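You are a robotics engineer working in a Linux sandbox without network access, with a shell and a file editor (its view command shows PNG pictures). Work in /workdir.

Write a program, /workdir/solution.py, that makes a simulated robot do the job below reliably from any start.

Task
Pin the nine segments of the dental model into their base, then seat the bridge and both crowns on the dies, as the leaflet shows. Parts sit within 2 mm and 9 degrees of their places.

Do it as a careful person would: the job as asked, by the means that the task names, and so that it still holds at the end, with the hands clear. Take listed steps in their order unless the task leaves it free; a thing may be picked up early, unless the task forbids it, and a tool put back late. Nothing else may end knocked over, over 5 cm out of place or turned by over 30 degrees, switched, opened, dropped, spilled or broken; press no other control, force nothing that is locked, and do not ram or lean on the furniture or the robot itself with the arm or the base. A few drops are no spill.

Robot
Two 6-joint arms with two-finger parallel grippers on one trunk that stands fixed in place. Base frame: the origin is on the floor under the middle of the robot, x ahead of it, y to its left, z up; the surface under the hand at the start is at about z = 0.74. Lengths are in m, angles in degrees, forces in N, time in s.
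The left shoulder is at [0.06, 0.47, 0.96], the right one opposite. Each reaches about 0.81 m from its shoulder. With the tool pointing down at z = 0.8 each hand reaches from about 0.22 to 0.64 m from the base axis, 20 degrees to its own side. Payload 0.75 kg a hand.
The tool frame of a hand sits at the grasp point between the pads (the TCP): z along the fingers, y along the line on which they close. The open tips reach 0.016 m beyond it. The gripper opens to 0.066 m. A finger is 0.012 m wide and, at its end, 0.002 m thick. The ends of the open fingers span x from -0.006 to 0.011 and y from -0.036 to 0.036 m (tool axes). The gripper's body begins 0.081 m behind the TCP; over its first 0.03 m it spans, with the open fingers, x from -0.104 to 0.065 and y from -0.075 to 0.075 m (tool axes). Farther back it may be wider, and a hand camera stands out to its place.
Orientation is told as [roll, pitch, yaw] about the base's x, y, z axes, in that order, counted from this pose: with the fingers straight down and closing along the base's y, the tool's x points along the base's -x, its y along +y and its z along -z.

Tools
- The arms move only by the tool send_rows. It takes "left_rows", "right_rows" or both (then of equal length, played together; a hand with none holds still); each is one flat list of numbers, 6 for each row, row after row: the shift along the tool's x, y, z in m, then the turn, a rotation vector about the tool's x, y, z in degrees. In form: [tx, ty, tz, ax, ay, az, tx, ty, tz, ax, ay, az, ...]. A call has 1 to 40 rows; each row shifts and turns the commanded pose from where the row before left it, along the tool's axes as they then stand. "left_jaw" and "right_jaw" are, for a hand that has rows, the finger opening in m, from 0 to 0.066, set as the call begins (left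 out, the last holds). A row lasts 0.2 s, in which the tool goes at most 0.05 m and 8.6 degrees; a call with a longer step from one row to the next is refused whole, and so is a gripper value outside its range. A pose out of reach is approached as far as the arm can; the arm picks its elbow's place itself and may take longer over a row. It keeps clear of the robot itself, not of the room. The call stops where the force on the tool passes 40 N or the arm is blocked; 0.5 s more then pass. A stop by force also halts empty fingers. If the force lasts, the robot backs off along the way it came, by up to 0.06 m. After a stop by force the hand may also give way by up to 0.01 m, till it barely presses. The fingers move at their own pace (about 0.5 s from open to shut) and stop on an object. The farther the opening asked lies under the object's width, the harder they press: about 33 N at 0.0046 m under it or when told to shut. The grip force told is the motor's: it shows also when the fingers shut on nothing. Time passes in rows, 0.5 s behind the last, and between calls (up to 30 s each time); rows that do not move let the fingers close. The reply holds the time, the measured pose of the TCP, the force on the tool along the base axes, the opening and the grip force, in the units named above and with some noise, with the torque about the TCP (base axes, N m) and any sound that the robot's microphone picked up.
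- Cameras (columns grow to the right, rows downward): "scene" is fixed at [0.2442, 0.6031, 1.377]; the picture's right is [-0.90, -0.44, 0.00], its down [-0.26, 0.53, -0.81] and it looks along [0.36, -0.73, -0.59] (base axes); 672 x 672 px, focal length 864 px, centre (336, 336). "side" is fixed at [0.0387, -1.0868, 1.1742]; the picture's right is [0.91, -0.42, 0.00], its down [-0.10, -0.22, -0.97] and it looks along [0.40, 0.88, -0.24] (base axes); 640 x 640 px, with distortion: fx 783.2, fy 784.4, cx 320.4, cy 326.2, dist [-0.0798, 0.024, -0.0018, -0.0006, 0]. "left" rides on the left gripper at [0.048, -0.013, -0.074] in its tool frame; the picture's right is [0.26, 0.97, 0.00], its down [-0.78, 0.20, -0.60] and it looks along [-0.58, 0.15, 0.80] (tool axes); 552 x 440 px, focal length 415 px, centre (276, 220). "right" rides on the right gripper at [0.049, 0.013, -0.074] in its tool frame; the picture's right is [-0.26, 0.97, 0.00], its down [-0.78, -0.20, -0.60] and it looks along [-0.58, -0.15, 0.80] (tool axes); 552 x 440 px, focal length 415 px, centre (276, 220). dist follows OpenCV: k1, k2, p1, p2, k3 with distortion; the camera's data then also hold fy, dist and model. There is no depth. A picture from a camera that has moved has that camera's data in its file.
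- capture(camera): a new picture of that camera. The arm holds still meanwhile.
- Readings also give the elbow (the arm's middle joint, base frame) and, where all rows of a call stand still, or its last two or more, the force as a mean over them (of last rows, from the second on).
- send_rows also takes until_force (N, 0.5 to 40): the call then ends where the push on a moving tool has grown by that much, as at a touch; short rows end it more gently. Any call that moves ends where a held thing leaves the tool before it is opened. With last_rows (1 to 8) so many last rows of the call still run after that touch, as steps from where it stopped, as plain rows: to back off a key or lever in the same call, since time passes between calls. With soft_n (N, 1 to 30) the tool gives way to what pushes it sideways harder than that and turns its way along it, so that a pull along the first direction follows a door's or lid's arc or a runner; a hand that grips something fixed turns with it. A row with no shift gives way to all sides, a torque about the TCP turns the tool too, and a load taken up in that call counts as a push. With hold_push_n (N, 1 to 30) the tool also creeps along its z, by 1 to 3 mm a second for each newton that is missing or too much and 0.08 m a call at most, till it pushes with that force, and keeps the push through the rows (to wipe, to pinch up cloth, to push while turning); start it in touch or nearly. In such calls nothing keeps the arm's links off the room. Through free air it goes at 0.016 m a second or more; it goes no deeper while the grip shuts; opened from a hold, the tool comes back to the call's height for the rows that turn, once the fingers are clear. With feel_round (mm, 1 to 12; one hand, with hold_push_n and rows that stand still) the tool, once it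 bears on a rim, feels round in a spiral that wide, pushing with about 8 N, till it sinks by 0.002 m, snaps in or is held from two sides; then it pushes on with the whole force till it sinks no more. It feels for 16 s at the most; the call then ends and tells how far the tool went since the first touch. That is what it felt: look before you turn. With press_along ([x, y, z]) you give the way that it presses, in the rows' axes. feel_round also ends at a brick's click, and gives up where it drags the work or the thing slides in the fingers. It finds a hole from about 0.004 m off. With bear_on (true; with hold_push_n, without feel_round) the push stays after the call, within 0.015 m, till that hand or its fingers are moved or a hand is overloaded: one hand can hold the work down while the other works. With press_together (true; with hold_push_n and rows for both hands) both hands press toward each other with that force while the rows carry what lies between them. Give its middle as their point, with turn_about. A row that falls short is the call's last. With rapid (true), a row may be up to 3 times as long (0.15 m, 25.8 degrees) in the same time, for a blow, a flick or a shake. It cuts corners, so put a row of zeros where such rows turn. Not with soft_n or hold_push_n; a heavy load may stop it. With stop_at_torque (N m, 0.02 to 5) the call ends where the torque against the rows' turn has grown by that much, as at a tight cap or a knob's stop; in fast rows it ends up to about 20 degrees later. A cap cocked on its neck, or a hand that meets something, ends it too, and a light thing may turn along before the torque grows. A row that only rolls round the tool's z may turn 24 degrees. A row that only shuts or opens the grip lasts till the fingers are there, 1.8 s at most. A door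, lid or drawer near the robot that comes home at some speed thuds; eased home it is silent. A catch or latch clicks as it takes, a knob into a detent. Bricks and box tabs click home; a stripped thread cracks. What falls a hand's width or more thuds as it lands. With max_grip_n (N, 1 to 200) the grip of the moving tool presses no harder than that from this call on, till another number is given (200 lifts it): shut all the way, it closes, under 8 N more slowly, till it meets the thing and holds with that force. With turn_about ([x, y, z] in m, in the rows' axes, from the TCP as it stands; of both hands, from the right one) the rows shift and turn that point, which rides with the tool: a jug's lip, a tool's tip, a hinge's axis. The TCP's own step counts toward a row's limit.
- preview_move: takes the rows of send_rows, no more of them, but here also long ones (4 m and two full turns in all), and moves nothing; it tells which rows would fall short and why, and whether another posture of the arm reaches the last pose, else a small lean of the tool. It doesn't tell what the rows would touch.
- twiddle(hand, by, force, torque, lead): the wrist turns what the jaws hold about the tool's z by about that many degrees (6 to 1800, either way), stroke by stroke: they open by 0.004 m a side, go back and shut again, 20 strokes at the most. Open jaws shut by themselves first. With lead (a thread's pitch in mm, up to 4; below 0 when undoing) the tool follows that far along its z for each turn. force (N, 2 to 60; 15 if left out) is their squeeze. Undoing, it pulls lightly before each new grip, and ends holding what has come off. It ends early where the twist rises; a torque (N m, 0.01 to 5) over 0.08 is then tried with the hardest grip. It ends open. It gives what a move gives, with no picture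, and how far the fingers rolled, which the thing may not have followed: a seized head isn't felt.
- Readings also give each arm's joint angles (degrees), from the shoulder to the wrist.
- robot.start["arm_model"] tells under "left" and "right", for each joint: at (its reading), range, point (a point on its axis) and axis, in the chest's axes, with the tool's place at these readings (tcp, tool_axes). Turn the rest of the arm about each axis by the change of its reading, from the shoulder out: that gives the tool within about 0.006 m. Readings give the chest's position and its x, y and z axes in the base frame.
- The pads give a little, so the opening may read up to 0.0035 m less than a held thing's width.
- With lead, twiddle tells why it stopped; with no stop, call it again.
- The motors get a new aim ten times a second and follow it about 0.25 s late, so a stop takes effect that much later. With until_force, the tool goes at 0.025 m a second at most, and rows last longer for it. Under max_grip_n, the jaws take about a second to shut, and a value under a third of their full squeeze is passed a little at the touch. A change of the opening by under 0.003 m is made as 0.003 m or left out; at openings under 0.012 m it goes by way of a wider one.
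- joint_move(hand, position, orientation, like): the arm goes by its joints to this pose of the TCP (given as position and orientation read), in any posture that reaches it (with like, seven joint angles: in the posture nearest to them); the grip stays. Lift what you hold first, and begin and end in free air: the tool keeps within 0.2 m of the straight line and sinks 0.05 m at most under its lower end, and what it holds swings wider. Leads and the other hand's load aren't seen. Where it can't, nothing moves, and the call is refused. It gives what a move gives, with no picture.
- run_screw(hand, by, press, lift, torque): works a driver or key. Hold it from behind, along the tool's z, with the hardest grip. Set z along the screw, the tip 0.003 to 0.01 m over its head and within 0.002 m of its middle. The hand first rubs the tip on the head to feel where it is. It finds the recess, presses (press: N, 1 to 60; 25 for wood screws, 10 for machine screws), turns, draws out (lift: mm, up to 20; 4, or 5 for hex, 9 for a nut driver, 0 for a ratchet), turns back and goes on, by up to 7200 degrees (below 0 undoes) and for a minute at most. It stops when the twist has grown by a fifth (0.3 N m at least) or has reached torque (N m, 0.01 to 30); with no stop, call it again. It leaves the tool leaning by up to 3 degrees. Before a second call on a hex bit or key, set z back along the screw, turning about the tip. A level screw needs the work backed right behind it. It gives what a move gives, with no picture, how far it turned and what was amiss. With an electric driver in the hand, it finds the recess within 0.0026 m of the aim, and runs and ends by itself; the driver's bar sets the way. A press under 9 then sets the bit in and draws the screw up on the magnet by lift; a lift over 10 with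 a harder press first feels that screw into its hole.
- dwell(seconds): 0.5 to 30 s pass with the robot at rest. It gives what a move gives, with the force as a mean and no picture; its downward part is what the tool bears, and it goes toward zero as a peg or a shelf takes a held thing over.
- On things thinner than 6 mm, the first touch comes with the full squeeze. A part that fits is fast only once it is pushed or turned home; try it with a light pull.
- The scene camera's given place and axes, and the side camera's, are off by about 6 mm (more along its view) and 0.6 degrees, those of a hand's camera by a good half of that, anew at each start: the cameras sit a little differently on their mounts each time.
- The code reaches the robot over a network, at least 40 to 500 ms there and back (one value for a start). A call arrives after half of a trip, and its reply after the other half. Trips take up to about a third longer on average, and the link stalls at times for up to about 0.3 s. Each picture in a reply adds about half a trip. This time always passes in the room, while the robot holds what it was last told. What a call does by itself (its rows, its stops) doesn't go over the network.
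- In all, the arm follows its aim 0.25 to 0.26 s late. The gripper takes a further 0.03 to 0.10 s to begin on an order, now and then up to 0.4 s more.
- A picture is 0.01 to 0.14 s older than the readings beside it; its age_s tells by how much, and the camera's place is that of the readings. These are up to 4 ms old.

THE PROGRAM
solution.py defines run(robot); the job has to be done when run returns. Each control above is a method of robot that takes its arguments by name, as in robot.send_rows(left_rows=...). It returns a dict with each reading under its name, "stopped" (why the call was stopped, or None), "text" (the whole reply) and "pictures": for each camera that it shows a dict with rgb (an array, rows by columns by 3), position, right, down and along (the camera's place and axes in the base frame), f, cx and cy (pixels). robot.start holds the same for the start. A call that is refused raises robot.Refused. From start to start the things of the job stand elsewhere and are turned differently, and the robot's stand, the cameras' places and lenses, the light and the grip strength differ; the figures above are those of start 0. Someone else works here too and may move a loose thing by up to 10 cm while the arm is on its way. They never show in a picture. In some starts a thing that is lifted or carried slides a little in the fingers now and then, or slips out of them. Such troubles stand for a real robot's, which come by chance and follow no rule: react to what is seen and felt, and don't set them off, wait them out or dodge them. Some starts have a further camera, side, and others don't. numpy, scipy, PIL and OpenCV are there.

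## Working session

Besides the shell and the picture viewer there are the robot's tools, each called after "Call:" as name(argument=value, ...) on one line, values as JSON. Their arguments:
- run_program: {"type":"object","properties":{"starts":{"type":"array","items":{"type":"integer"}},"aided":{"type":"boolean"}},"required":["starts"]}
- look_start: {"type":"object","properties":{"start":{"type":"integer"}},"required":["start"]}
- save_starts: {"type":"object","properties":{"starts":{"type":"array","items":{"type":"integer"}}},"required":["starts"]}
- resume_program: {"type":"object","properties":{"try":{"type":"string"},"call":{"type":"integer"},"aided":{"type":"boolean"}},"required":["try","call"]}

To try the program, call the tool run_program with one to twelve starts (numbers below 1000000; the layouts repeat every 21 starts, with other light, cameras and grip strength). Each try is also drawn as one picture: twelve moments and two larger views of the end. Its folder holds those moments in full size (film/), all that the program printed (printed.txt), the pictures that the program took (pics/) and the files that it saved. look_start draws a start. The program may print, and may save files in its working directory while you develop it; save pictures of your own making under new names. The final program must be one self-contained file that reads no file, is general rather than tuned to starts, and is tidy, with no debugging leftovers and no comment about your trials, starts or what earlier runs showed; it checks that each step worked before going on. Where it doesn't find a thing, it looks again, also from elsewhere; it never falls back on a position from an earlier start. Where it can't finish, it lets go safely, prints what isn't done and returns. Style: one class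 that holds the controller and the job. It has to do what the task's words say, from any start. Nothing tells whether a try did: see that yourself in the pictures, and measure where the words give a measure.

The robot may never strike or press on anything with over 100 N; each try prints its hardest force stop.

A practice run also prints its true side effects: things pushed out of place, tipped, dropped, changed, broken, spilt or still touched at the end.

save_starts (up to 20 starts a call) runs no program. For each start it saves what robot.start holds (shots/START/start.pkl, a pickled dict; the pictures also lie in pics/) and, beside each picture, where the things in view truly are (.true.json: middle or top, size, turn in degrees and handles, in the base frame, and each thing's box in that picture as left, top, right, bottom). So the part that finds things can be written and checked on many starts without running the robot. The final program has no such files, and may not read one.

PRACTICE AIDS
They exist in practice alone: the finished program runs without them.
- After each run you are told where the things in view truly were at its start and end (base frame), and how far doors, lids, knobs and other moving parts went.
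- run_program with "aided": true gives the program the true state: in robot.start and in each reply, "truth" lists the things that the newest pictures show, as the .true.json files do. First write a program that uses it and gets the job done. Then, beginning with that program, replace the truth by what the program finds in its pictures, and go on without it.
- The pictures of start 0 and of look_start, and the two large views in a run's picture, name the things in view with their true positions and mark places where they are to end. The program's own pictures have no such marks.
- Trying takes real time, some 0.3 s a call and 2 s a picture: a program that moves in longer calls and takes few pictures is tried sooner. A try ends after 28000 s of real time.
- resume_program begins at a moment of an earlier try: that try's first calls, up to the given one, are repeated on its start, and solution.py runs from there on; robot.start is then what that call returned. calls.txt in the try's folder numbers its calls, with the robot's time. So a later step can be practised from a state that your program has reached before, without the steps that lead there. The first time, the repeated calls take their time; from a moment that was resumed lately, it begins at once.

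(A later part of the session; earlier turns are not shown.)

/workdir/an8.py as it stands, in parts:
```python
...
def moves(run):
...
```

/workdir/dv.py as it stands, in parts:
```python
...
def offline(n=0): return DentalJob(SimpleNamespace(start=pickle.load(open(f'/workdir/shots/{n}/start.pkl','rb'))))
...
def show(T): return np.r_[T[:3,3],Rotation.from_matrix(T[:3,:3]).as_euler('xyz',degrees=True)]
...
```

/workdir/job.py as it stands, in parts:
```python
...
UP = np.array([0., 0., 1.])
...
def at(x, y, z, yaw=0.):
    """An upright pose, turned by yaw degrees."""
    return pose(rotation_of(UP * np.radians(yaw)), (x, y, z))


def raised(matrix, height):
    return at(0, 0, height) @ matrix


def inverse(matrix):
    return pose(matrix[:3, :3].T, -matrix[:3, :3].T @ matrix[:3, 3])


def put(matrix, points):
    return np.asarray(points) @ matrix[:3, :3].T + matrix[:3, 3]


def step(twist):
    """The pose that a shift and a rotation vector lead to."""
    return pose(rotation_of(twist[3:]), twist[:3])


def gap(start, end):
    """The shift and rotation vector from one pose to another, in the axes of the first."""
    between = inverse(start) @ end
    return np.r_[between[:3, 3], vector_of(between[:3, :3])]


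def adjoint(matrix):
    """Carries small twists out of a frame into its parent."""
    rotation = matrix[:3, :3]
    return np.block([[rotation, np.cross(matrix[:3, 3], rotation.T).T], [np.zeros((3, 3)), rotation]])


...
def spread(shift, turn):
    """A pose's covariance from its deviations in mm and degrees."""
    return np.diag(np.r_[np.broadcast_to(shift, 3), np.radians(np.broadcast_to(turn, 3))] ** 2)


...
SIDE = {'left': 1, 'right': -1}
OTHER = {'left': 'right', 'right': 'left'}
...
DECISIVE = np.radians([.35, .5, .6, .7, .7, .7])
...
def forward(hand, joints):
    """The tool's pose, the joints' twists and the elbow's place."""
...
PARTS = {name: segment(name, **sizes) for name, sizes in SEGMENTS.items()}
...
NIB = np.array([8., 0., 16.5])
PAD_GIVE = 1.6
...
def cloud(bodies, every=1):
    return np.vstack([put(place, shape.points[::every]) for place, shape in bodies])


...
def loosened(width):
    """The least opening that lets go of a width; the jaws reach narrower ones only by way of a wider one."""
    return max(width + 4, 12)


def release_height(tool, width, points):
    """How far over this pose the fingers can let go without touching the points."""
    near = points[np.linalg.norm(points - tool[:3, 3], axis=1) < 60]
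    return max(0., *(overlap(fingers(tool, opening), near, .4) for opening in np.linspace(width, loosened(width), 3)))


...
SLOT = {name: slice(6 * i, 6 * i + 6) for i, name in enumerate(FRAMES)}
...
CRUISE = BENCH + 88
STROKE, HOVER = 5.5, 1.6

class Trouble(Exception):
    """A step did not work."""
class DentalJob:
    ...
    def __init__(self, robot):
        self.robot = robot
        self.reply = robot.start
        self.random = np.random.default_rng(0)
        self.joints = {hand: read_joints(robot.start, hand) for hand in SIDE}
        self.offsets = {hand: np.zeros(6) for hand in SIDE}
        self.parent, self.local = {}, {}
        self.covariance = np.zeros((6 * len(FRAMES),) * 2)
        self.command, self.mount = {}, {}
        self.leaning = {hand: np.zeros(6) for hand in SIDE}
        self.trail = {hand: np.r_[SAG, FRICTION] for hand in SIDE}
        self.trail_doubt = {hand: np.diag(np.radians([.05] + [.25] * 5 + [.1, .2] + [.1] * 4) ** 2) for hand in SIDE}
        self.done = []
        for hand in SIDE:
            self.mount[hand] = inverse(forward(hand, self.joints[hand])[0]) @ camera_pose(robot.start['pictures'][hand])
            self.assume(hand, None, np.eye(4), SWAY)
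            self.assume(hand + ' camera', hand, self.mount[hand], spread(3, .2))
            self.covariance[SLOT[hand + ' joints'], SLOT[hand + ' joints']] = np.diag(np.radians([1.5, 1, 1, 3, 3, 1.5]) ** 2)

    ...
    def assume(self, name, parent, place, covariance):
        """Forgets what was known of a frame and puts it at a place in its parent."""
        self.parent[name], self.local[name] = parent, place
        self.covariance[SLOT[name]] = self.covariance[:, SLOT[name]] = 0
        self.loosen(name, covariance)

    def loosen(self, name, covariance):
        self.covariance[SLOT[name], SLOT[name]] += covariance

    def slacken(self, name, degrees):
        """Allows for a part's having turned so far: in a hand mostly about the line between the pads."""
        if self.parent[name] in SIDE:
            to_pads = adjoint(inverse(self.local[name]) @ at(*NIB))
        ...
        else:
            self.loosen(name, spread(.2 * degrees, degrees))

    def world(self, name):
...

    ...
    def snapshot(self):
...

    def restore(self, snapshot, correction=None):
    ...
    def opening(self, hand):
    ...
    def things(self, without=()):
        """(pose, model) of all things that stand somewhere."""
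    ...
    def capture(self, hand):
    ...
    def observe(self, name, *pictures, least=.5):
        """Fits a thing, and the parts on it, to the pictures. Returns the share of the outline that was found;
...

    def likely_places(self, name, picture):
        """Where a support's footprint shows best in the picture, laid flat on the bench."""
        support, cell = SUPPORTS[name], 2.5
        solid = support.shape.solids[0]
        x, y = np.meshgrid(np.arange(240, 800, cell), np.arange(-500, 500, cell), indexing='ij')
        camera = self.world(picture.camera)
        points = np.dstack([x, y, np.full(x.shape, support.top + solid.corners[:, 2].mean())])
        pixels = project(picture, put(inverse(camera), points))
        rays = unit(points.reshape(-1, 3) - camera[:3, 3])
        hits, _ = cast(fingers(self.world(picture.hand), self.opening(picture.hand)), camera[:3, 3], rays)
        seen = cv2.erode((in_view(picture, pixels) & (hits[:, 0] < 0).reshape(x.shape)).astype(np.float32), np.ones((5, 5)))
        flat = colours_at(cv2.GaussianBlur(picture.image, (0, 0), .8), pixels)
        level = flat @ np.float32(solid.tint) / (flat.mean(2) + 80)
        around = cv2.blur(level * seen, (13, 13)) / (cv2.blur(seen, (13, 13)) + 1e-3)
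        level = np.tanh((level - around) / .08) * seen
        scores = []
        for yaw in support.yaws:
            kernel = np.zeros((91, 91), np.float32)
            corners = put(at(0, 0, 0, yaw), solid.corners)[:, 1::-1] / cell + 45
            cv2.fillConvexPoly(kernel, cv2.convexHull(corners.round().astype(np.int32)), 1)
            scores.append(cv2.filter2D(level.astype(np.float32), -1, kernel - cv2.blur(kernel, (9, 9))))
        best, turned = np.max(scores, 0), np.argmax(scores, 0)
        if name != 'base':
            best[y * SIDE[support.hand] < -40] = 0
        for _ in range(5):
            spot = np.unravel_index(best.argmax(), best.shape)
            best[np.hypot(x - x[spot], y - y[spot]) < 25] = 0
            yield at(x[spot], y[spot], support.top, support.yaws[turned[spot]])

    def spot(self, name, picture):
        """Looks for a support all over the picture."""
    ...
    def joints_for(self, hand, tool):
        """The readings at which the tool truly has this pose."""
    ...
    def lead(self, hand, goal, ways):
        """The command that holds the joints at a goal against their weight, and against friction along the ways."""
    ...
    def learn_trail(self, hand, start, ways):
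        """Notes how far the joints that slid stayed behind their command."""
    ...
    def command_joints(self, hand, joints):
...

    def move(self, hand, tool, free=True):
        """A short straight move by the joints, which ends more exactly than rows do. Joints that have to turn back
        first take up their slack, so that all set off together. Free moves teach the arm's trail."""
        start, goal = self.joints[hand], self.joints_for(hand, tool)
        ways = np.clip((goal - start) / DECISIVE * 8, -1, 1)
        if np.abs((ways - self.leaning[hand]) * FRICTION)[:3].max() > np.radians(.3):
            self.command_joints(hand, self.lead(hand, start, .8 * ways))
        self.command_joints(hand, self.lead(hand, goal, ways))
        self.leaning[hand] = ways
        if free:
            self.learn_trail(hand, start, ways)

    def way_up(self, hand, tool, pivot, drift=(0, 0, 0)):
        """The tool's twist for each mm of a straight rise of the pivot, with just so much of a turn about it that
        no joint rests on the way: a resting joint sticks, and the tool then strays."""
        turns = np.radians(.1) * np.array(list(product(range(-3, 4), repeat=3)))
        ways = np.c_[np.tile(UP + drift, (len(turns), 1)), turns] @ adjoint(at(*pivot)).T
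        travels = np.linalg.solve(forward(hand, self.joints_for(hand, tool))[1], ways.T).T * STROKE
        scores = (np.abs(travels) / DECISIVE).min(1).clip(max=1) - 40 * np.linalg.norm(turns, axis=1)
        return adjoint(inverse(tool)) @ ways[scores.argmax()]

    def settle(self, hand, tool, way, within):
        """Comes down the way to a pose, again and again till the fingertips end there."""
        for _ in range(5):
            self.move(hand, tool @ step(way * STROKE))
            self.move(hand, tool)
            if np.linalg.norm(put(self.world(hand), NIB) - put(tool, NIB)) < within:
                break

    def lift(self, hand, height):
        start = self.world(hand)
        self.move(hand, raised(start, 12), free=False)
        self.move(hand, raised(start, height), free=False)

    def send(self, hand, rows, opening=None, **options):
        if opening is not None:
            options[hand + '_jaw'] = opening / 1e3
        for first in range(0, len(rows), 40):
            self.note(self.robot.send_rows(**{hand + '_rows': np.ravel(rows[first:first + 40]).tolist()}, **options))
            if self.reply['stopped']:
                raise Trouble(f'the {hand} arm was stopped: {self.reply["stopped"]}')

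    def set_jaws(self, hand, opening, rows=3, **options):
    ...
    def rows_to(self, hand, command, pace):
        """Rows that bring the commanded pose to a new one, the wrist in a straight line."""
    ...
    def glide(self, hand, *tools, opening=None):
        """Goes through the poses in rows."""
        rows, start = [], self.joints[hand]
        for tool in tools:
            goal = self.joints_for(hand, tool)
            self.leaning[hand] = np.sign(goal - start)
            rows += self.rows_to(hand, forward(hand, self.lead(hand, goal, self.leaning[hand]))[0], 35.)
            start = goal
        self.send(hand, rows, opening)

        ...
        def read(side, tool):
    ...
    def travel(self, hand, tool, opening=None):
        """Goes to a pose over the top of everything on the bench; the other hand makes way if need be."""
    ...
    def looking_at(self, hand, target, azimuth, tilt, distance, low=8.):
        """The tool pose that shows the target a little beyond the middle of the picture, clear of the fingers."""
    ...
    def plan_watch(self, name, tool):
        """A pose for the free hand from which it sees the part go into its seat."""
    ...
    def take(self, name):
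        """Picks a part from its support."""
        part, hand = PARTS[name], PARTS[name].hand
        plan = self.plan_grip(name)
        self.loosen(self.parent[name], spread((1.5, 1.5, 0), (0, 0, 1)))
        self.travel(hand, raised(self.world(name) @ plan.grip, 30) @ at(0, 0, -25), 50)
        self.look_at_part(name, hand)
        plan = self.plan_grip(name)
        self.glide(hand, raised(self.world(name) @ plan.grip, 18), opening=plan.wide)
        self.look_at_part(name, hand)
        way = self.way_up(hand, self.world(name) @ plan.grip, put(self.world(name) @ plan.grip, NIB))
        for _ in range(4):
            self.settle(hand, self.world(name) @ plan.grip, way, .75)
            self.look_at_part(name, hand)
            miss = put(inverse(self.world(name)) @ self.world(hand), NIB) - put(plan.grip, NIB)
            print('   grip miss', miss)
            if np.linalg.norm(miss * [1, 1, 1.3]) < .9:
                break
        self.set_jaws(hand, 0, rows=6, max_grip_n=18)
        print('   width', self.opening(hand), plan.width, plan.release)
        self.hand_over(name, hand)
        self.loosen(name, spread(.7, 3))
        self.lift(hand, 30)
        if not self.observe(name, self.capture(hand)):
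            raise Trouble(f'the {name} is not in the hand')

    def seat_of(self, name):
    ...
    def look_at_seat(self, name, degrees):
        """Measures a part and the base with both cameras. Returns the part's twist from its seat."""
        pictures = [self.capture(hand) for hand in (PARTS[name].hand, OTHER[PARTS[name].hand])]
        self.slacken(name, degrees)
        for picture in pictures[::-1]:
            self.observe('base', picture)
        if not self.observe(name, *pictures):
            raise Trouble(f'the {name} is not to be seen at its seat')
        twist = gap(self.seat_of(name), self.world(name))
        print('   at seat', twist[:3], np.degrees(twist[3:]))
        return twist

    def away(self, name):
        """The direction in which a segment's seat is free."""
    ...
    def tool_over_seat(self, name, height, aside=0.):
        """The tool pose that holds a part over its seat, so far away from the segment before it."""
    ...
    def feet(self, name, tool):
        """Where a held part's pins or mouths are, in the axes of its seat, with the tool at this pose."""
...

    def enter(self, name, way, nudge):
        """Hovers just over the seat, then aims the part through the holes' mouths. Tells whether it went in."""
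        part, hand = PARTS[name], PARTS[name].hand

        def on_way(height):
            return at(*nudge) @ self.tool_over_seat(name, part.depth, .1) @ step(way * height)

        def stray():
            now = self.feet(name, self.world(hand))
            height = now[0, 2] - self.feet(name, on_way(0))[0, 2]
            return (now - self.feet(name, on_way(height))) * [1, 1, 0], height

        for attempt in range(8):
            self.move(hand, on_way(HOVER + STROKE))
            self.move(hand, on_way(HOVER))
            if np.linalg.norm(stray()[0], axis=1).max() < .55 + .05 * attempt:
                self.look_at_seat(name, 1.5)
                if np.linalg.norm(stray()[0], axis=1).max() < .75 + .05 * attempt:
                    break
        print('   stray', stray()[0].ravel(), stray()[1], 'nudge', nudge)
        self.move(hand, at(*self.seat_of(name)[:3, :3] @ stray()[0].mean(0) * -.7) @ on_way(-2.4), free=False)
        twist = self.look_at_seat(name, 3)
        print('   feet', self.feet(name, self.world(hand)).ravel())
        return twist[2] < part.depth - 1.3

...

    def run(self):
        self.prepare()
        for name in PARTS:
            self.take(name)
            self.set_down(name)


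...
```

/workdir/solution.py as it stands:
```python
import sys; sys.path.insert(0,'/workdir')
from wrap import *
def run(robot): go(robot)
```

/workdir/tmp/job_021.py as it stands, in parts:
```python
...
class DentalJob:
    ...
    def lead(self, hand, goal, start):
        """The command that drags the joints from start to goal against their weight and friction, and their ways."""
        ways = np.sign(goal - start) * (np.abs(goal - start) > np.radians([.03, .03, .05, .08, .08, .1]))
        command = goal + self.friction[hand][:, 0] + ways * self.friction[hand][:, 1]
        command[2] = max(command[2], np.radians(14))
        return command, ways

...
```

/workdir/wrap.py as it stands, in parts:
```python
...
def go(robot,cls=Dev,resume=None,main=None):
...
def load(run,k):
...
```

View /workdir/tmp/a.png

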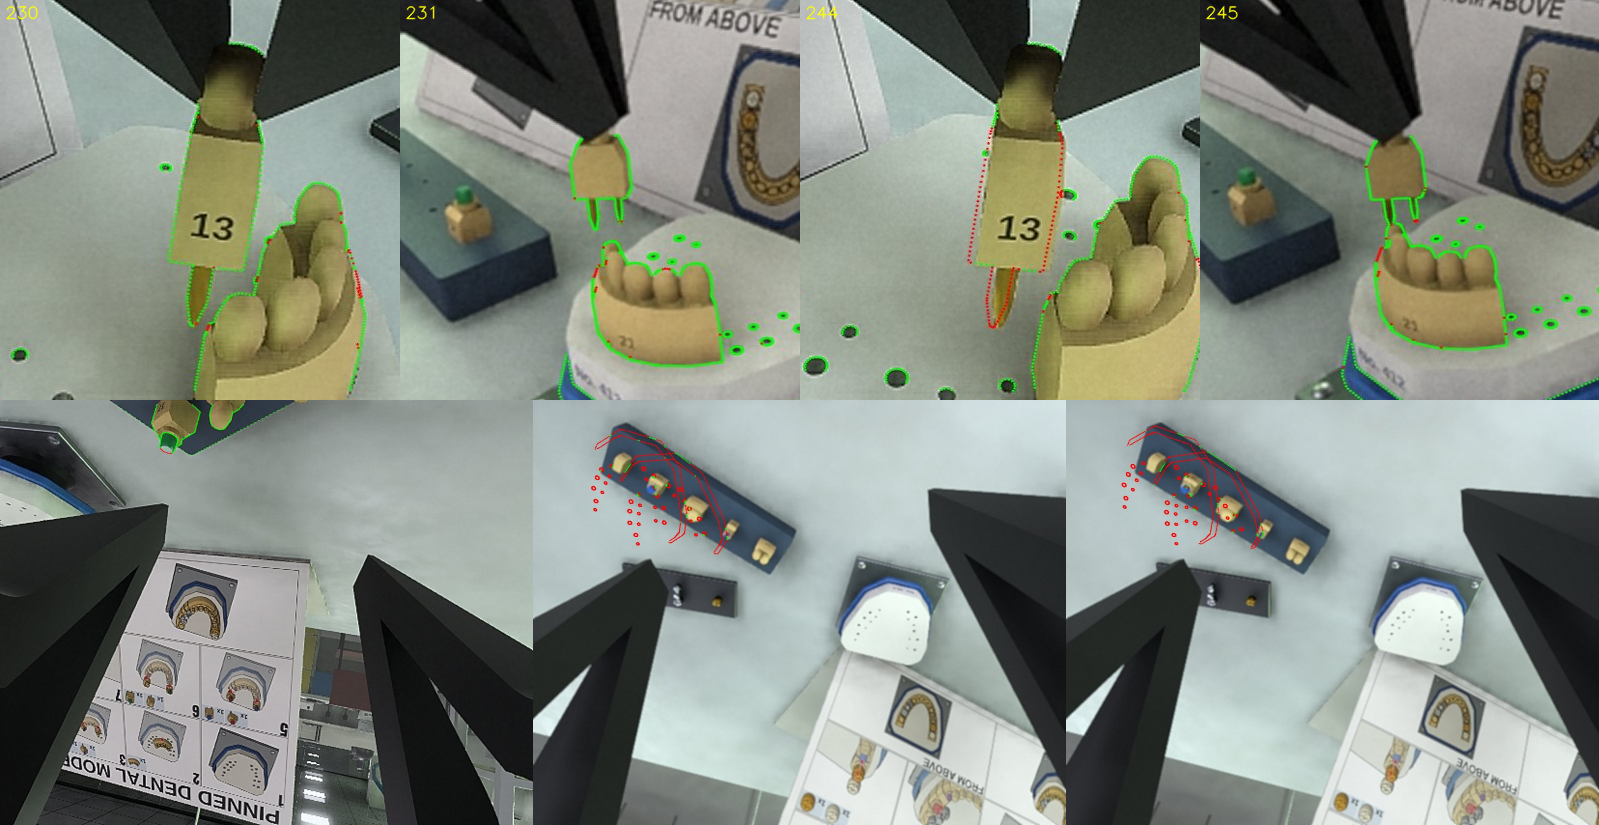

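```bash
cd /workdir && grep -B9 -A1 "stray" runs/023_start2/full.txt | grep "^    m\|stray" | cut -c1-90; python3 - <<'E'
from an8 import *
import re
np.set_printoptions(formatter={'float':'{:5.2f}'.format}); D=np.degrees
T=open('runs/023_start2/full.txt').read(); N=[int(x) for x in re.findall(r'stray.*\n    m(\d+)',T)]; M=moves('023_start2')
for i,m in enumerate(M):
    if m.n in N:
        for k in M[i-1:i+1]: print(k.n,'%.1f'%k.dt,'dc',D(k.c-k.c0),'dq',D(k.q-k.q0),'c-q',D(k.c-k.q))
E
```

```text
    m74 l [-0.2 -0.8 -0.2] 0.2
    m76 l [0.1 0.7 0.2] 0.5
    m78 l [-0.2 -0.8 -0.9] 0.3
    m80 l [-0.5  0.1  0.1] 0.2
   stray [0.29 0.2  0.   0.3  0.36 0.  ] 1.528549355659674 nudge [0. 0. 0.]
    m83 l [1.1 0.  2. ] 0.2
    m98 l [-0.1  0.1  0.2] 0.3
    m100 l [-0.9  1.   0.1] 0.3
    m102 l [-0.3  0.3 -0.1] 0.2
   stray [ 0.37  0.06  0.    0.38  0.16 -0.  ] 1.7866073477822262 nudge [-0.  0.  0.]
    m105 l [ 0.9 -0.2  1.9] 0.4
    m144 l [ 0.1 -0.1  0. ] 0.2
    m146 l [-0.1  0.2 -0.2] 0.1
   stray [0.77 0.13 0.   0.76 0.12 0.  ] 0.9680229814299786 nudge [ 0.05 -0.6   0.  ]
    m149 l [0.4 0.4 0.3] 0.3
    m172 l [-0.1 -0.5  1.7] 0.2
    m174 l [-0.5 -0.6 -0. ] 0.2
    m176 l [ 0.   0.3 -0.8] 0.2
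   stray [0.5  0.27 0.   0.5  0.16 0.  ] 0.7095282892032113 nudge [0.37 0.48 0.  ]
    m179 l [-0.6  0.5 -0.6] 0.4
80 0.9 dc [ 0.47  1.00 -1.09 -2.19  0.63  2.04] dq [ 0.50  0.78 -1.25 -2.34  1.45  2.26] c-q [ 0.21 -0.73 -0.82 -0.01 -0.52  0.20]
83 1.7 dc [ 0.28  0.91 -1.20 -1.12  0.78  0.83] dq [ 0.17  0.75 -1.10 -0.99  0.45  0.45] c-q [ 0.33 -0.56 -0.91 -0.13 -0.19  0.58]
102 0.8 dc [ 0.41  1.71 -2.25 -1.71  0.98  1.97] dq [ 0.31  1.56 -2.25 -1.27  1.76  1.71] c-q [ 0.31 -0.75 -0.80 -0.33 -0.56  0.59]
105 1.8 dc [ 0.20  0.75 -0.89 -1.03  0.24  0.70] dq [ 0.16  0.44 -0.45 -0.95 -0.15  0.78] c-q [ 0.36 -0.44 -1.24 -0.41 -0.17  0.51]
146 0.8 dc [ 0.35  1.34 -1.54 -1.47  0.79  1.48] dq [ 0.35  1.00 -0.61 -1.68 -0.00  1.70] c-q [ 0.25 -0.50 -1.45 -0.18  0.19  0.54]
149 1.8 dc [ 0.19  0.87 -1.19 -1.05  0.82  0.97] dq [ 0.10  0.92 -1.40 -0.91  1.00  1.00] c-q [ 0.34 -0.55 -1.25 -0.32  0.01  0.52]
176 0.8 dc [ 0.38  1.32 -1.62 -2.01  0.93  1.97] dq [ 0.33  1.06 -1.33 -1.89  0.76  1.78] c-q [ 0.24 -0.67 -0.99 -0.03 -0.14  0.48]
179 1.9 dc [ 0.29  0.63 -0.76 -1.39  0.41  1.32] dq [ 0.37  0.36 -0.20 -1.58  0.11  1.25] c-q [ 0.16 -0.39 -1.55  0.16  0.15  0.55]
```

```bash
cd /workdir && sed -n 1,60p runs/019_start0/solution.py | cut -c1-220; head -50 runs/019_start0/printed.txt | cut -c1-160
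```

```text
import sys; sys.path.insert(0,'/workdir')
from lib import *
def run(robot):
    c=Job(robot); h='right'; out={}
    c.jm('left',pose(aim(0,0),[300,250,950])); T0=pose(aim(42,33),[535,-15,880]); c.jm(h,T0); q0=c.qc[h].copy()
    band=np.radians([.8,2,.8,.5,.5,.5]); up=lambda z:ik(h,shift(0,0,z)@T0)-q0
    def rows(q,n,**kw):
        a=c.qc[h]; c.send(h,[a+(q-a)*(i+1)/n for i in range(n)],hold=1,pace=45,**kw)
    full=np.radians([1.6,-3,-1.8,2,3,-2])
    plans={'all2':(full,lambda q:rows(q,2)),'all6':(full,lambda q:rows(q,6)),'all1':(full,lambda q:rows(q,1)),'alljm':(full,lambda q:c.jm(h,fk(h,q))),
           'vert2':(up(12)+band*[0,-1,-1,0,1,0],lambda q:rows(q,2)),'vert8':(up(12)+band*[0,-1,-1,0,1,0],lambda q:rows(q,8)),'vertjm':(up(12)+band*[0,-1,-1,0,1,0],lambda q:c.jm(h,fk(h,q))),
           'allsoft':(full,lambda q:rows(q,2,until_force=30))}
    for name,(v,go) in plans.items():
        L=[];t=c.last['t']
        for i in range(11):
            go(q0+v); go(q0); L.append((c.q(h),put(c.T(h),[0,0,0]),put(c.T(h),[20,0,38])))
        Q,A,B=[np.array(x)[1:] for x in zip(*L)]; out[name]=L
        print(name,'t %.1f'%((c.last['t']-t)/22),'e',np.degrees(q0-Q.mean(0)),'sd',np.degrees(Q.std(0)),'tcp',A.std(0),'tip',B.std(0))
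    pickle.dump(out,open('out.pkl','wb'))
all2 t 1.2 e [-0.14 -0.52 -0.17 -0.21 -0.31  0.41] sd [0.11 0.28 0.58 0.22 0.35 0.24] tcp [0.96 1.24 0.92] tip [0.99 1.22 0.92]
all6 t 2.0 e [-0.34 -0.55 -0.25 -0.15 -0.2   0.26] sd [0.06 0.15 0.22 0.19 0.15 0.15] tcp [0.47 0.55 0.82] tip [0.53 0.55 0.83]
all1 t 1.2 e [-0.17 -0.56 -0.19 -0.18 -0.27  0.36] sd [0.12 0.14 0.28 0.25 0.18 0.26] tcp [0.75 0.7  0.66] tip [0.72 0.7  0.66]
alljm t 0.9 e [-0.2  -0.6   0.01 -0.23 -0.43  0.29] sd [0.05 0.08 0.17 0.18 0.22 0.14] tcp [0.27 0.31 0.25] tip [0.33 0.31 0.26]
vert2 t 1.2 e [-0.11 -0.65 -0.16 -0.03 -0.15  0.1 ] sd [0.03 0.2  0.4  0.25 0.23 0.17] tcp [0.86 0.61 0.83] tip [0.91 0.67 0.84]
vert8 t 2.4 e [-0.08 -0.62 -0.17  0.12 -0.16 -0.13] sd [0.02 0.13 0.24 0.13 0.12 0.06] tcp [0.5  0.55 0.76] tip [0.58 0.6  0.77]
vertjm t 0.8 e [-0.03 -0.53 -0.12 -0.16 -0.32  0.1 ] sd [0.02 0.05 0.1  0.18 0.12 0.12] tcp [0.25 0.33 0.22] tip [0.3  0.4  0.22]
allsoft t 2.7 e [-0.39 -0.49 -0.29 -0.11 -0.24  0.4 ] sd [0.1  0.24 0.48 0.19 0.34 0.24] tcp [0.75 1.11 0.78] tip [0.81 1.09 0.78]
```

```bash
cd /workdir && grep -A7 "m149 " runs/023_start2/full.txt | cut -c1-100; grep  "m15[0-9] \|m18[0-9] \|m19[0-9] " runs/023_start2/full.txt | tr '\n' ';'; python3 an8.py 023_start2 149 156;  python3 an8.py 023_start2 179 192
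```

```text
    m149 l [0.4 0.4 0.3] 0.3
  o70 c151r base 0.92/253 [-0.  0. -0.] [ 0. -0.  0.] 0.2s
  o71 c150l base 1.00/57 [-0.1  0.1  0.1] [-0.  0.  0.] 0.2s
  o72 c150l+151r front 0.88/248 [-0. -0.  0.] [-0.   0.   0.1] 0.5s
   at seat [0.58 0.49 8.75] [-0.04  0.33  0.4 ]
   feet [-11.79   4.02  -2.18  13.76   3.    -0.03]
   room 0.0
    m153 l [ 0.9 -2.2  6. ] 0.9
    m153 l [ 0.9 -2.2  6. ] 0.9;    m157 l [ 1.8 -0.9  7.1] 0.5;    m158 l [ 0.3 -0.2  0.8] 0.1;    m183 l [-0.3  0.1 -1. ] 0.3;    m187 l [-0.3 -0.1  1.5] 0.2;    m190 l [-0.3  0.1 -0.4] 0.4;    m195 l [ 1.4 -0.7  2.6] 0.4;    m196 l [-0.1 -0.2  0.7] 0.3;149 j l 1.8 c-q0 [ 0.44  0.37 -2.65 -1.23  1.01  1.52] c-q [ 0.34 -0.55 -1.25 -0.32  0.01  0.52] dz -3.6
152 j l 1.8 c-q0 [-0.14 -2.14 -0.69  0.16 -0.19 -0.22] c-q [-0.17 -2.17 -0.04  0.30 -0.46 -0.24] dz 3.7
153 j l 0.8 c-q0 [-0.33 -2.71  1.75  1.13 -2.07 -1.42] c-q [-0.22 -2.09 -0.22 -0.03 -0.04 -0.03] dz -2.1
156 j l 1.8 c-q0 [ 0.06 -2.17 -1.44 -0.26  0.08  0.54] c-q [ 0.04 -2.02 -1.11  0.24 -0.09  0.04] dz 3.5
179 j l 1.9 c-q0 [ 0.53 -0.03 -1.75 -1.43  0.26  1.80] c-q [ 0.16 -0.39 -1.55  0.16  0.15  0.55] dz -4.0
182 j l 1.7 c-q0 [-0.19 -0.49 -0.86  0.20 -0.02 -0.26] c-q [-0.15 -0.91 -0.09 -0.04 -0.68 -0.14] dz -0.7
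183 j l 0.8 c-q0 [-0.46 -0.55  0.72  1.50 -1.81 -1.50] c-q [-0.30 -0.75  0.08  0.57 -0.59 -0.63] dz -4.3
186 j l 1.6 c-q0 [-0.27 -2.07 -0.67  0.42 -0.09 -0.43] c-q [-0.14 -2.03 -0.96 -0.02 -0.08 -0.19] dz -1.3
187 j l 0.8 c-q0 [-0.30 -2.48  0.37  0.87 -1.38 -1.34] c-q [-0.28 -2.50  0.22  0.48 -0.83 -0.65] dz -0.0
190 j l 2.0 c-q0 [-0.42 -2.61  0.56  1.34 -1.15 -1.68] c-q [-0.37 -2.42 -0.32  0.79 -0.18 -0.77] dz -1.9
```

```bash
cd /workdir
python3 - <<'E'
s=open('job.py').read()
a=s.index("    def move(self"); b=s.index("    def send(self")
s=s[:a]+'''    def move(self, hand, tool, free=True):
        """A short straight move by the joints, which ends more exactly than rows do. A shoulder that has to turn
        back first takes up its slack, so that all joints set off together. Free moves teach the arm's trail."""
        start, goal = self.joints[hand], self.joints_for(hand, tool)
        ways = np.clip((goal - start) / DECISIVE * 8, -1, 1)
        if ways[1] * self.leaning[hand] < -.5 and not free:
            self.command_joints(hand, self.lead(hand, start, ways * [.4, .75, 0, 0, 0, 0]))
        self.command_joints(hand, self.lead(hand, goal, ways))
        self.leaning[hand] = ways[1]
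        if free:
            self.learn_trail(hand, start, ways)

    def way_up(self, hand, tool, pivot, drift=(0, 0, 0)):
        """The tool's twist for each mm of a straight rise of the pivot, with just so much of a turn about it that
        no joint rests on the way, with or without the drift: a resting joint sticks, and the tool then strays."""
        turns = np.radians(.05) * np.array(list(product(range(-6, 7), repeat=3)))
        ways = np.c_[np.tile(UP, (len(turns), 1)), turns] @ adjoint(at(*pivot)).T
        rates = np.linalg.inv(forward(hand, self.joints_for(hand, tool))[1]).T / DECISIVE
        straight, drifting = ways @ rates, (ways + np.r_[drift, 0, 0, 0]) @ rates
        least = np.minimum(4 * np.abs(straight), 9 * np.sign(straight) * drifting).min(1)
        scores = least.clip(max=1.3) - 70 * np.linalg.norm(turns, axis=1)
        print('   way', least[scores.argmax()].round(2), np.degrees(turns[scores.argmax()]), straight[scores.argmax()] * 4)
        return adjoint(inverse(tool)) @ ways[scores.argmax()]

    def settle(self, hand, tool, way, within):
        """Comes down the way to a pose, again and again till the fingertips end there."""
        for _ in range(5):
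            self.move(hand, tool @ step(way * STROKE))
            self.move(hand, tool)
            if np.linalg.norm(put(self.world(hand), NIB) - put(tool, NIB)) < within:
                break

    def lift(self, hand, height):
        start = self.world(hand)
        self.move(hand, raised(start, 12), free=False)
        self.move(hand, raised(start, height), free=False)

'''+s[b:]
s=s.replace("self.leaning = {hand: np.zeros(6) for hand in SIDE}","self.leaning = {hand: 0. for hand in SIDE}")
s=s.replace('''            self.leaning[hand] = np.sign(goal - start)
            rows += self.rows_to(hand, forward(hand, self.lead(hand, goal, self.leaning[hand]))[0], 35.)
            start = goal
''','''            ways = np.sign(goal - start)
            rows += self.rows_to(hand, forward(hand, self.lead(hand, goal, ways))[0], 35.)
            start, self.leaning[hand] = goal, ways[1]
''')
s=s.replace("STROKE, HOVER = 5.5, 1.6","STROKE, HOVER = 7., 1.5")
s=s.replace('''        self.slacken(name, degrees)
        for picture in pictures[::-1]:
            self.observe('base', picture)
        if not self.observe(name, *pictures):
            raise Trouble(f'the {name} is not to be seen at its seat')
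''','''        self.slacken(name, degrees)
        for picture in pictures[::-1]:
            self.observe('base', picture)
        if not self.follow(name, pictures):
            raise Trouble(f'the {name} is not to be seen at its seat')
''')
s=s.replace('''    def likely_places''','''    def follow(self, name, pictures):
        """Fits a part to the pictures; if they don't agree well, allows for its having turned farther."""
        before, fits = self.snapshot(), []
        for degrees in (0, 5, 14):
            self.restore(before)
            self.slacken(name, degrees)
            share = self.observe(name, *pictures)
            fits.append((share * (1 - degrees / 140), self.snapshot()))
            if share > .8:
                break
        share, state = max(fits, key=lambda fit: fit[0])
        self.restore(state if share else before)
        return share

    def likely_places''')
s=s.replace("        if not self.observe(name, self.capture(hand)):\n            raise Trouble(f'the {name} is not in the hand')","        if not self.follow(name, [self.capture(hand)]):\n            raise Trouble(f'the {name} is not in the hand')")
s=s.replace("self.loosen(name, spread(.7, 3))\n        self.lift","self.loosen(name, spread(.6, 1))\n        self.slacken(name, 3)\n        self.lift")
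s=s.replace("max_grip_n=18","max_grip_n=25")
s=s.replace('''        self.travel(hand, raised(self.world(name) @ plan.grip, 30) @ at(0, 0, -25), 50)
''','''        azimuth = np.degrees(np.arctan2(*(self.world(name) @ plan.grip)[1::-1, 2]))
        self.travel(hand, self.looking_at(hand, put(self.world(name), 10 * UP), azimuth, 12, 190), 60)
''')
s=s.replace("self.glide(hand, raised(self.world(name) @ plan.grip, 18), opening=plan.wide)","self.glide(hand, *(raised(self.world(name) @ plan.grip, z) for z in (40, 16)), opening=plan.wide)")
a=s.index("    def enter(self"); b=s.index("    def run(self)")
s=s[:a]+'''    def insert(self, name, nudge):
        """Measures the held part high over its seat and takes it down in one pass, with no joint turning back:
        to just over the holes, through their mouths, and on as far as the fingers have room. Tells whether it
        is deep enough to be let go."""
        part, hand = PARTS[name], PARTS[name].hand
        mouth = put(self.seat_of(name), part.feet.mean(0) + part.depth * UP)
        way = self.way_up(hand, self.tool_over_seat(name, part.depth), mouth, DRIFT * self.away(name))

        def on_way(height):
            tool = self.tool_over_seat(name, part.depth - 1, .1 + DRIFT * max(height - HOVER, 0))
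            return at(*nudge) @ tool @ step(way * (height + 1))

        def stray():
            now = self.feet(name, self.world(hand))
            height = now[0, 2] - self.feet(name, on_way(0))[0, 2]
            return (now - self.feet(name, on_way(height))) * [1, 1, 0], height

        self.settle(hand, on_way(14), way, .9)
        self.look_at_seat(name, .5)
        self.move(hand, on_way(HOVER))
        self.look_at_seat(name, 1.5)
        misses, height = stray()
        print('   stray', misses[:, :2].ravel(), height, 'nudge', nudge)
        if np.linalg.norm(misses, axis=1).max() > 1.3:
            return False
        through = self.seat_of(name)[:3, :3] @ misses.mean(0) * -np.clip(1 / max(height, .1), .3, .9)
        self.move(hand, at(*through) @ on_way(min(-2.4, height - 3.5)), free=False)
        twist = self.look_at_seat(name, 2)
        print('   feet', (self.feet(name, self.world(hand)) - part.feet).ravel())
        if twist[2] > part.depth - .9:
            return False
        room = release_height(self.tool_over_seat(name, 0), self.opening(hand) + PAD_GIVE, cloud(self.things(), 2))
        lowest = np.clip(room, .2 * part.depth, .5 * part.depth)
        print('   room', room)
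        if twist[2] > lowest + 1:
            nudge = np.zeros(3)
            self.move(hand, on_way(min(lowest, twist[2] - 3) - part.depth), free=False)
            twist = self.look_at_seat(name, 2)
        return twist[2] < .63 * part.depth and np.degrees(np.linalg.norm(twist[3:])) < 10

    def set_down(self, name):
        part, hand = PARTS[name], PARTS[name].hand
        self.travel(OTHER[hand], self.plan_watch(name, self.tool_over_seat(name, 0)), 66)
        self.travel(hand, self.tool_over_seat(name, part.depth + 26, 3))
        for attempt in range(8):
            self.look_at_seat(name, 3)
            if self.insert(name, .5 * (attempt > 2) * np.array([np.cos(2.4 * attempt), np.sin(2.4 * attempt), 0])):
                break
            height = gap(self.seat_of(name), self.world(name))[2]
            if height < part.depth - 2:
                self.move(hand, raised(self.world(hand), part.depth + 2 - height), free=False)
            self.move(hand, at(*(18 * UP + 3 * self.away(name))) @ self.world(hand), free=False)
        else:
            raise Trouble(f'the {name} does not go in')
        self.set_jaws(hand, loosened(self.opening(hand) + PAD_GIVE))
        self.assume(name, 'base', part.seat, spread((.5, .5, 2), 2))
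        self.lift(hand, 30)
        self.set_jaws(hand, 40)
        twist = self.look_at_seat(name, 1)
        print('   SEATED', name, twist[:3], np.degrees(twist[3:]))
        self.assume(name, 'base', part.seat, spread(.2, .7))
        self.done.append(name)

'''+s[b:]
s=s.replace("STROKE, HOVER = 7., 1.5","STROKE, HOVER, DRIFT = 7., 1.5, .2")
# base finder
s=s.replace('''        level = flat @ np.float32(solid.tint) / (flat.mean(2) + 80)
        around = cv2.blur(level * seen, (13, 13)) / (cv2.blur(seen, (13, 13)) + 1e-3)
        level = np.tanh((level - around) / .08) * seen
''','''        level = np.log(flat + 10) @ np.float32(np.array(solid.tint) - (name == 'base') * np.mean(solid.tint))
        around = cv2.blur(level * seen, (13, 13)) / (cv2.blur(seen, (13, 13)) + 1e-3)
        level = np.tanh((level - around) / .25) * seen
''')
s=s.replace('''            cv2.fillConvexPoly(kernel, cv2.convexHull(corners.round().astype(np.int32)), 1)
''','''            border = cv2.convexHull(corners.round().astype(np.int32))
            cv2.drawContours(kernel, [border], 0, 1, 2 if name == 'base' else cv2.FILLED)
''')
s=s.replace("        for _ in range(5):\n            spot =","        for _ in range(7):\n            spot =")
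open('job.py','w').write(s)
E
cat > tfind.py <<'E'
"""rank of the true place among likely_places on logged lookout pictures"""
from wrap import *
for run in sys.argv[1:]:
    d=glob.glob(f'runs/{run}*')[0]; seen=set()
    for line in open(d+'/full.txt'):
        w=line.split()
        if line.startswith('=='): break
        if w[0][0]=='o' and w[0][1:].isdigit() and int(w[0][1:])>2:
            j,n,P=load(run,int(w[0][1:]))
            if n in seen or n in SIDE: continue
            seen.add(n); j.mount={}
            for k in [n]+[p for p in PARTS if PARTS[p].support==n]: j.local.pop(k,None); j.parent.pop(k,None)
            if n=='base':
                j.covariance=offline(0).covariance*1; j.covariance[SLOT['right camera'],SLOT['right camera']]=spread(.5,.2)
            L=[x[:2,3].round() for x in j.likely_places(n,P[0])]; ok=j.spot(n,P[0]); print(run,n,ok,ok and np.argmin([np.linalg.norm(x-j.world(n)[:2,3]) for x in L]),L[0],ok and show(j.world(n)))
E
python3 tfind.py 023_start7 023_start5 023_start2 022_start7
```

```text
023_start7 base True 0 [520.   2.] [539.79 -40.83 783.72   0.01   0.01   0.71]
023_start5 base True 0 [558. -45.] [539.19 -23.82 783.72  -0.01  -0.     1.  ]
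023_start5 right stand True 0 [ 392. -205.] [ 391.93 -201.77  761.86    0.02   -0.    -80.2 ]
023_start5 tile True 0 [ 508. -148.] [ 510.42 -147.08  745.83   -0.01   -0.02 -123.49]
023_start5 left stand True 0 [402. 168.] [402.68 167.81 761.98   0.01   0.02 -51.79]
023_start2 base True 0 [530. -38.] [547.69 -26.82 783.74  -0.     0.01   2.57]
023_start2 right stand True 3 [ 532. -258.] [ 454.94 -243.28  761.84    0.02   -0.01  -85.08]
023_start2 tile True 0 [ 542. -228.] [ 544.81 -228.69  745.82   -0.01    0.    -96.88]
023_start2 left stand True 0 [532. 178.] [537.2  172.92 761.97   0.02   0.03 -95.6 ]
022_start7 base True 0 [518.   0.] [540.81 -41.42 783.72   0.01   0.01   0.68]
022_start7 right stand True 6 [ 575. -245.] [ 476.17 -252.92  761.89    0.01   -0.   -112.17]
022_start7 tile True 0 [ 585. -278.] [ 587.54 -276.24  746.02   -0.02   -0.    -86.74]
022_start7 left stand True 0 [408. 168.] [409.71 164.69 761.96  -0.01   0.01 -96.12]
```

```bash
cd /workdir; ls; wc -l job.py wrap.py
```

```text
__pycache__
an1.py
an10.py
an11.py
an2.py
an3.py
an4.py
an5.py
an6.py
an7.py
an8.py
an9.py
core.py
crop.py
dev.py
dv.py
edge.py
fitb.py
fitbase.py
fitbase2.py
fiterr.py
fitfinger.py
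fitp.py
fitparts.py
fitring.py
job.py
kin.py
lg.sh
lib.py
model0.py
pics
plot.py
reach.py
reach2.py
rect.py
refit.py
runs
seats.py
sheet.py
shots
solution.py
start0
t.py
tfind.py
tmp
top.py
tplan.py
v.py
vis0.py
wrap.py
 1126 job.py
   55 wrap.py
 1181 total
```

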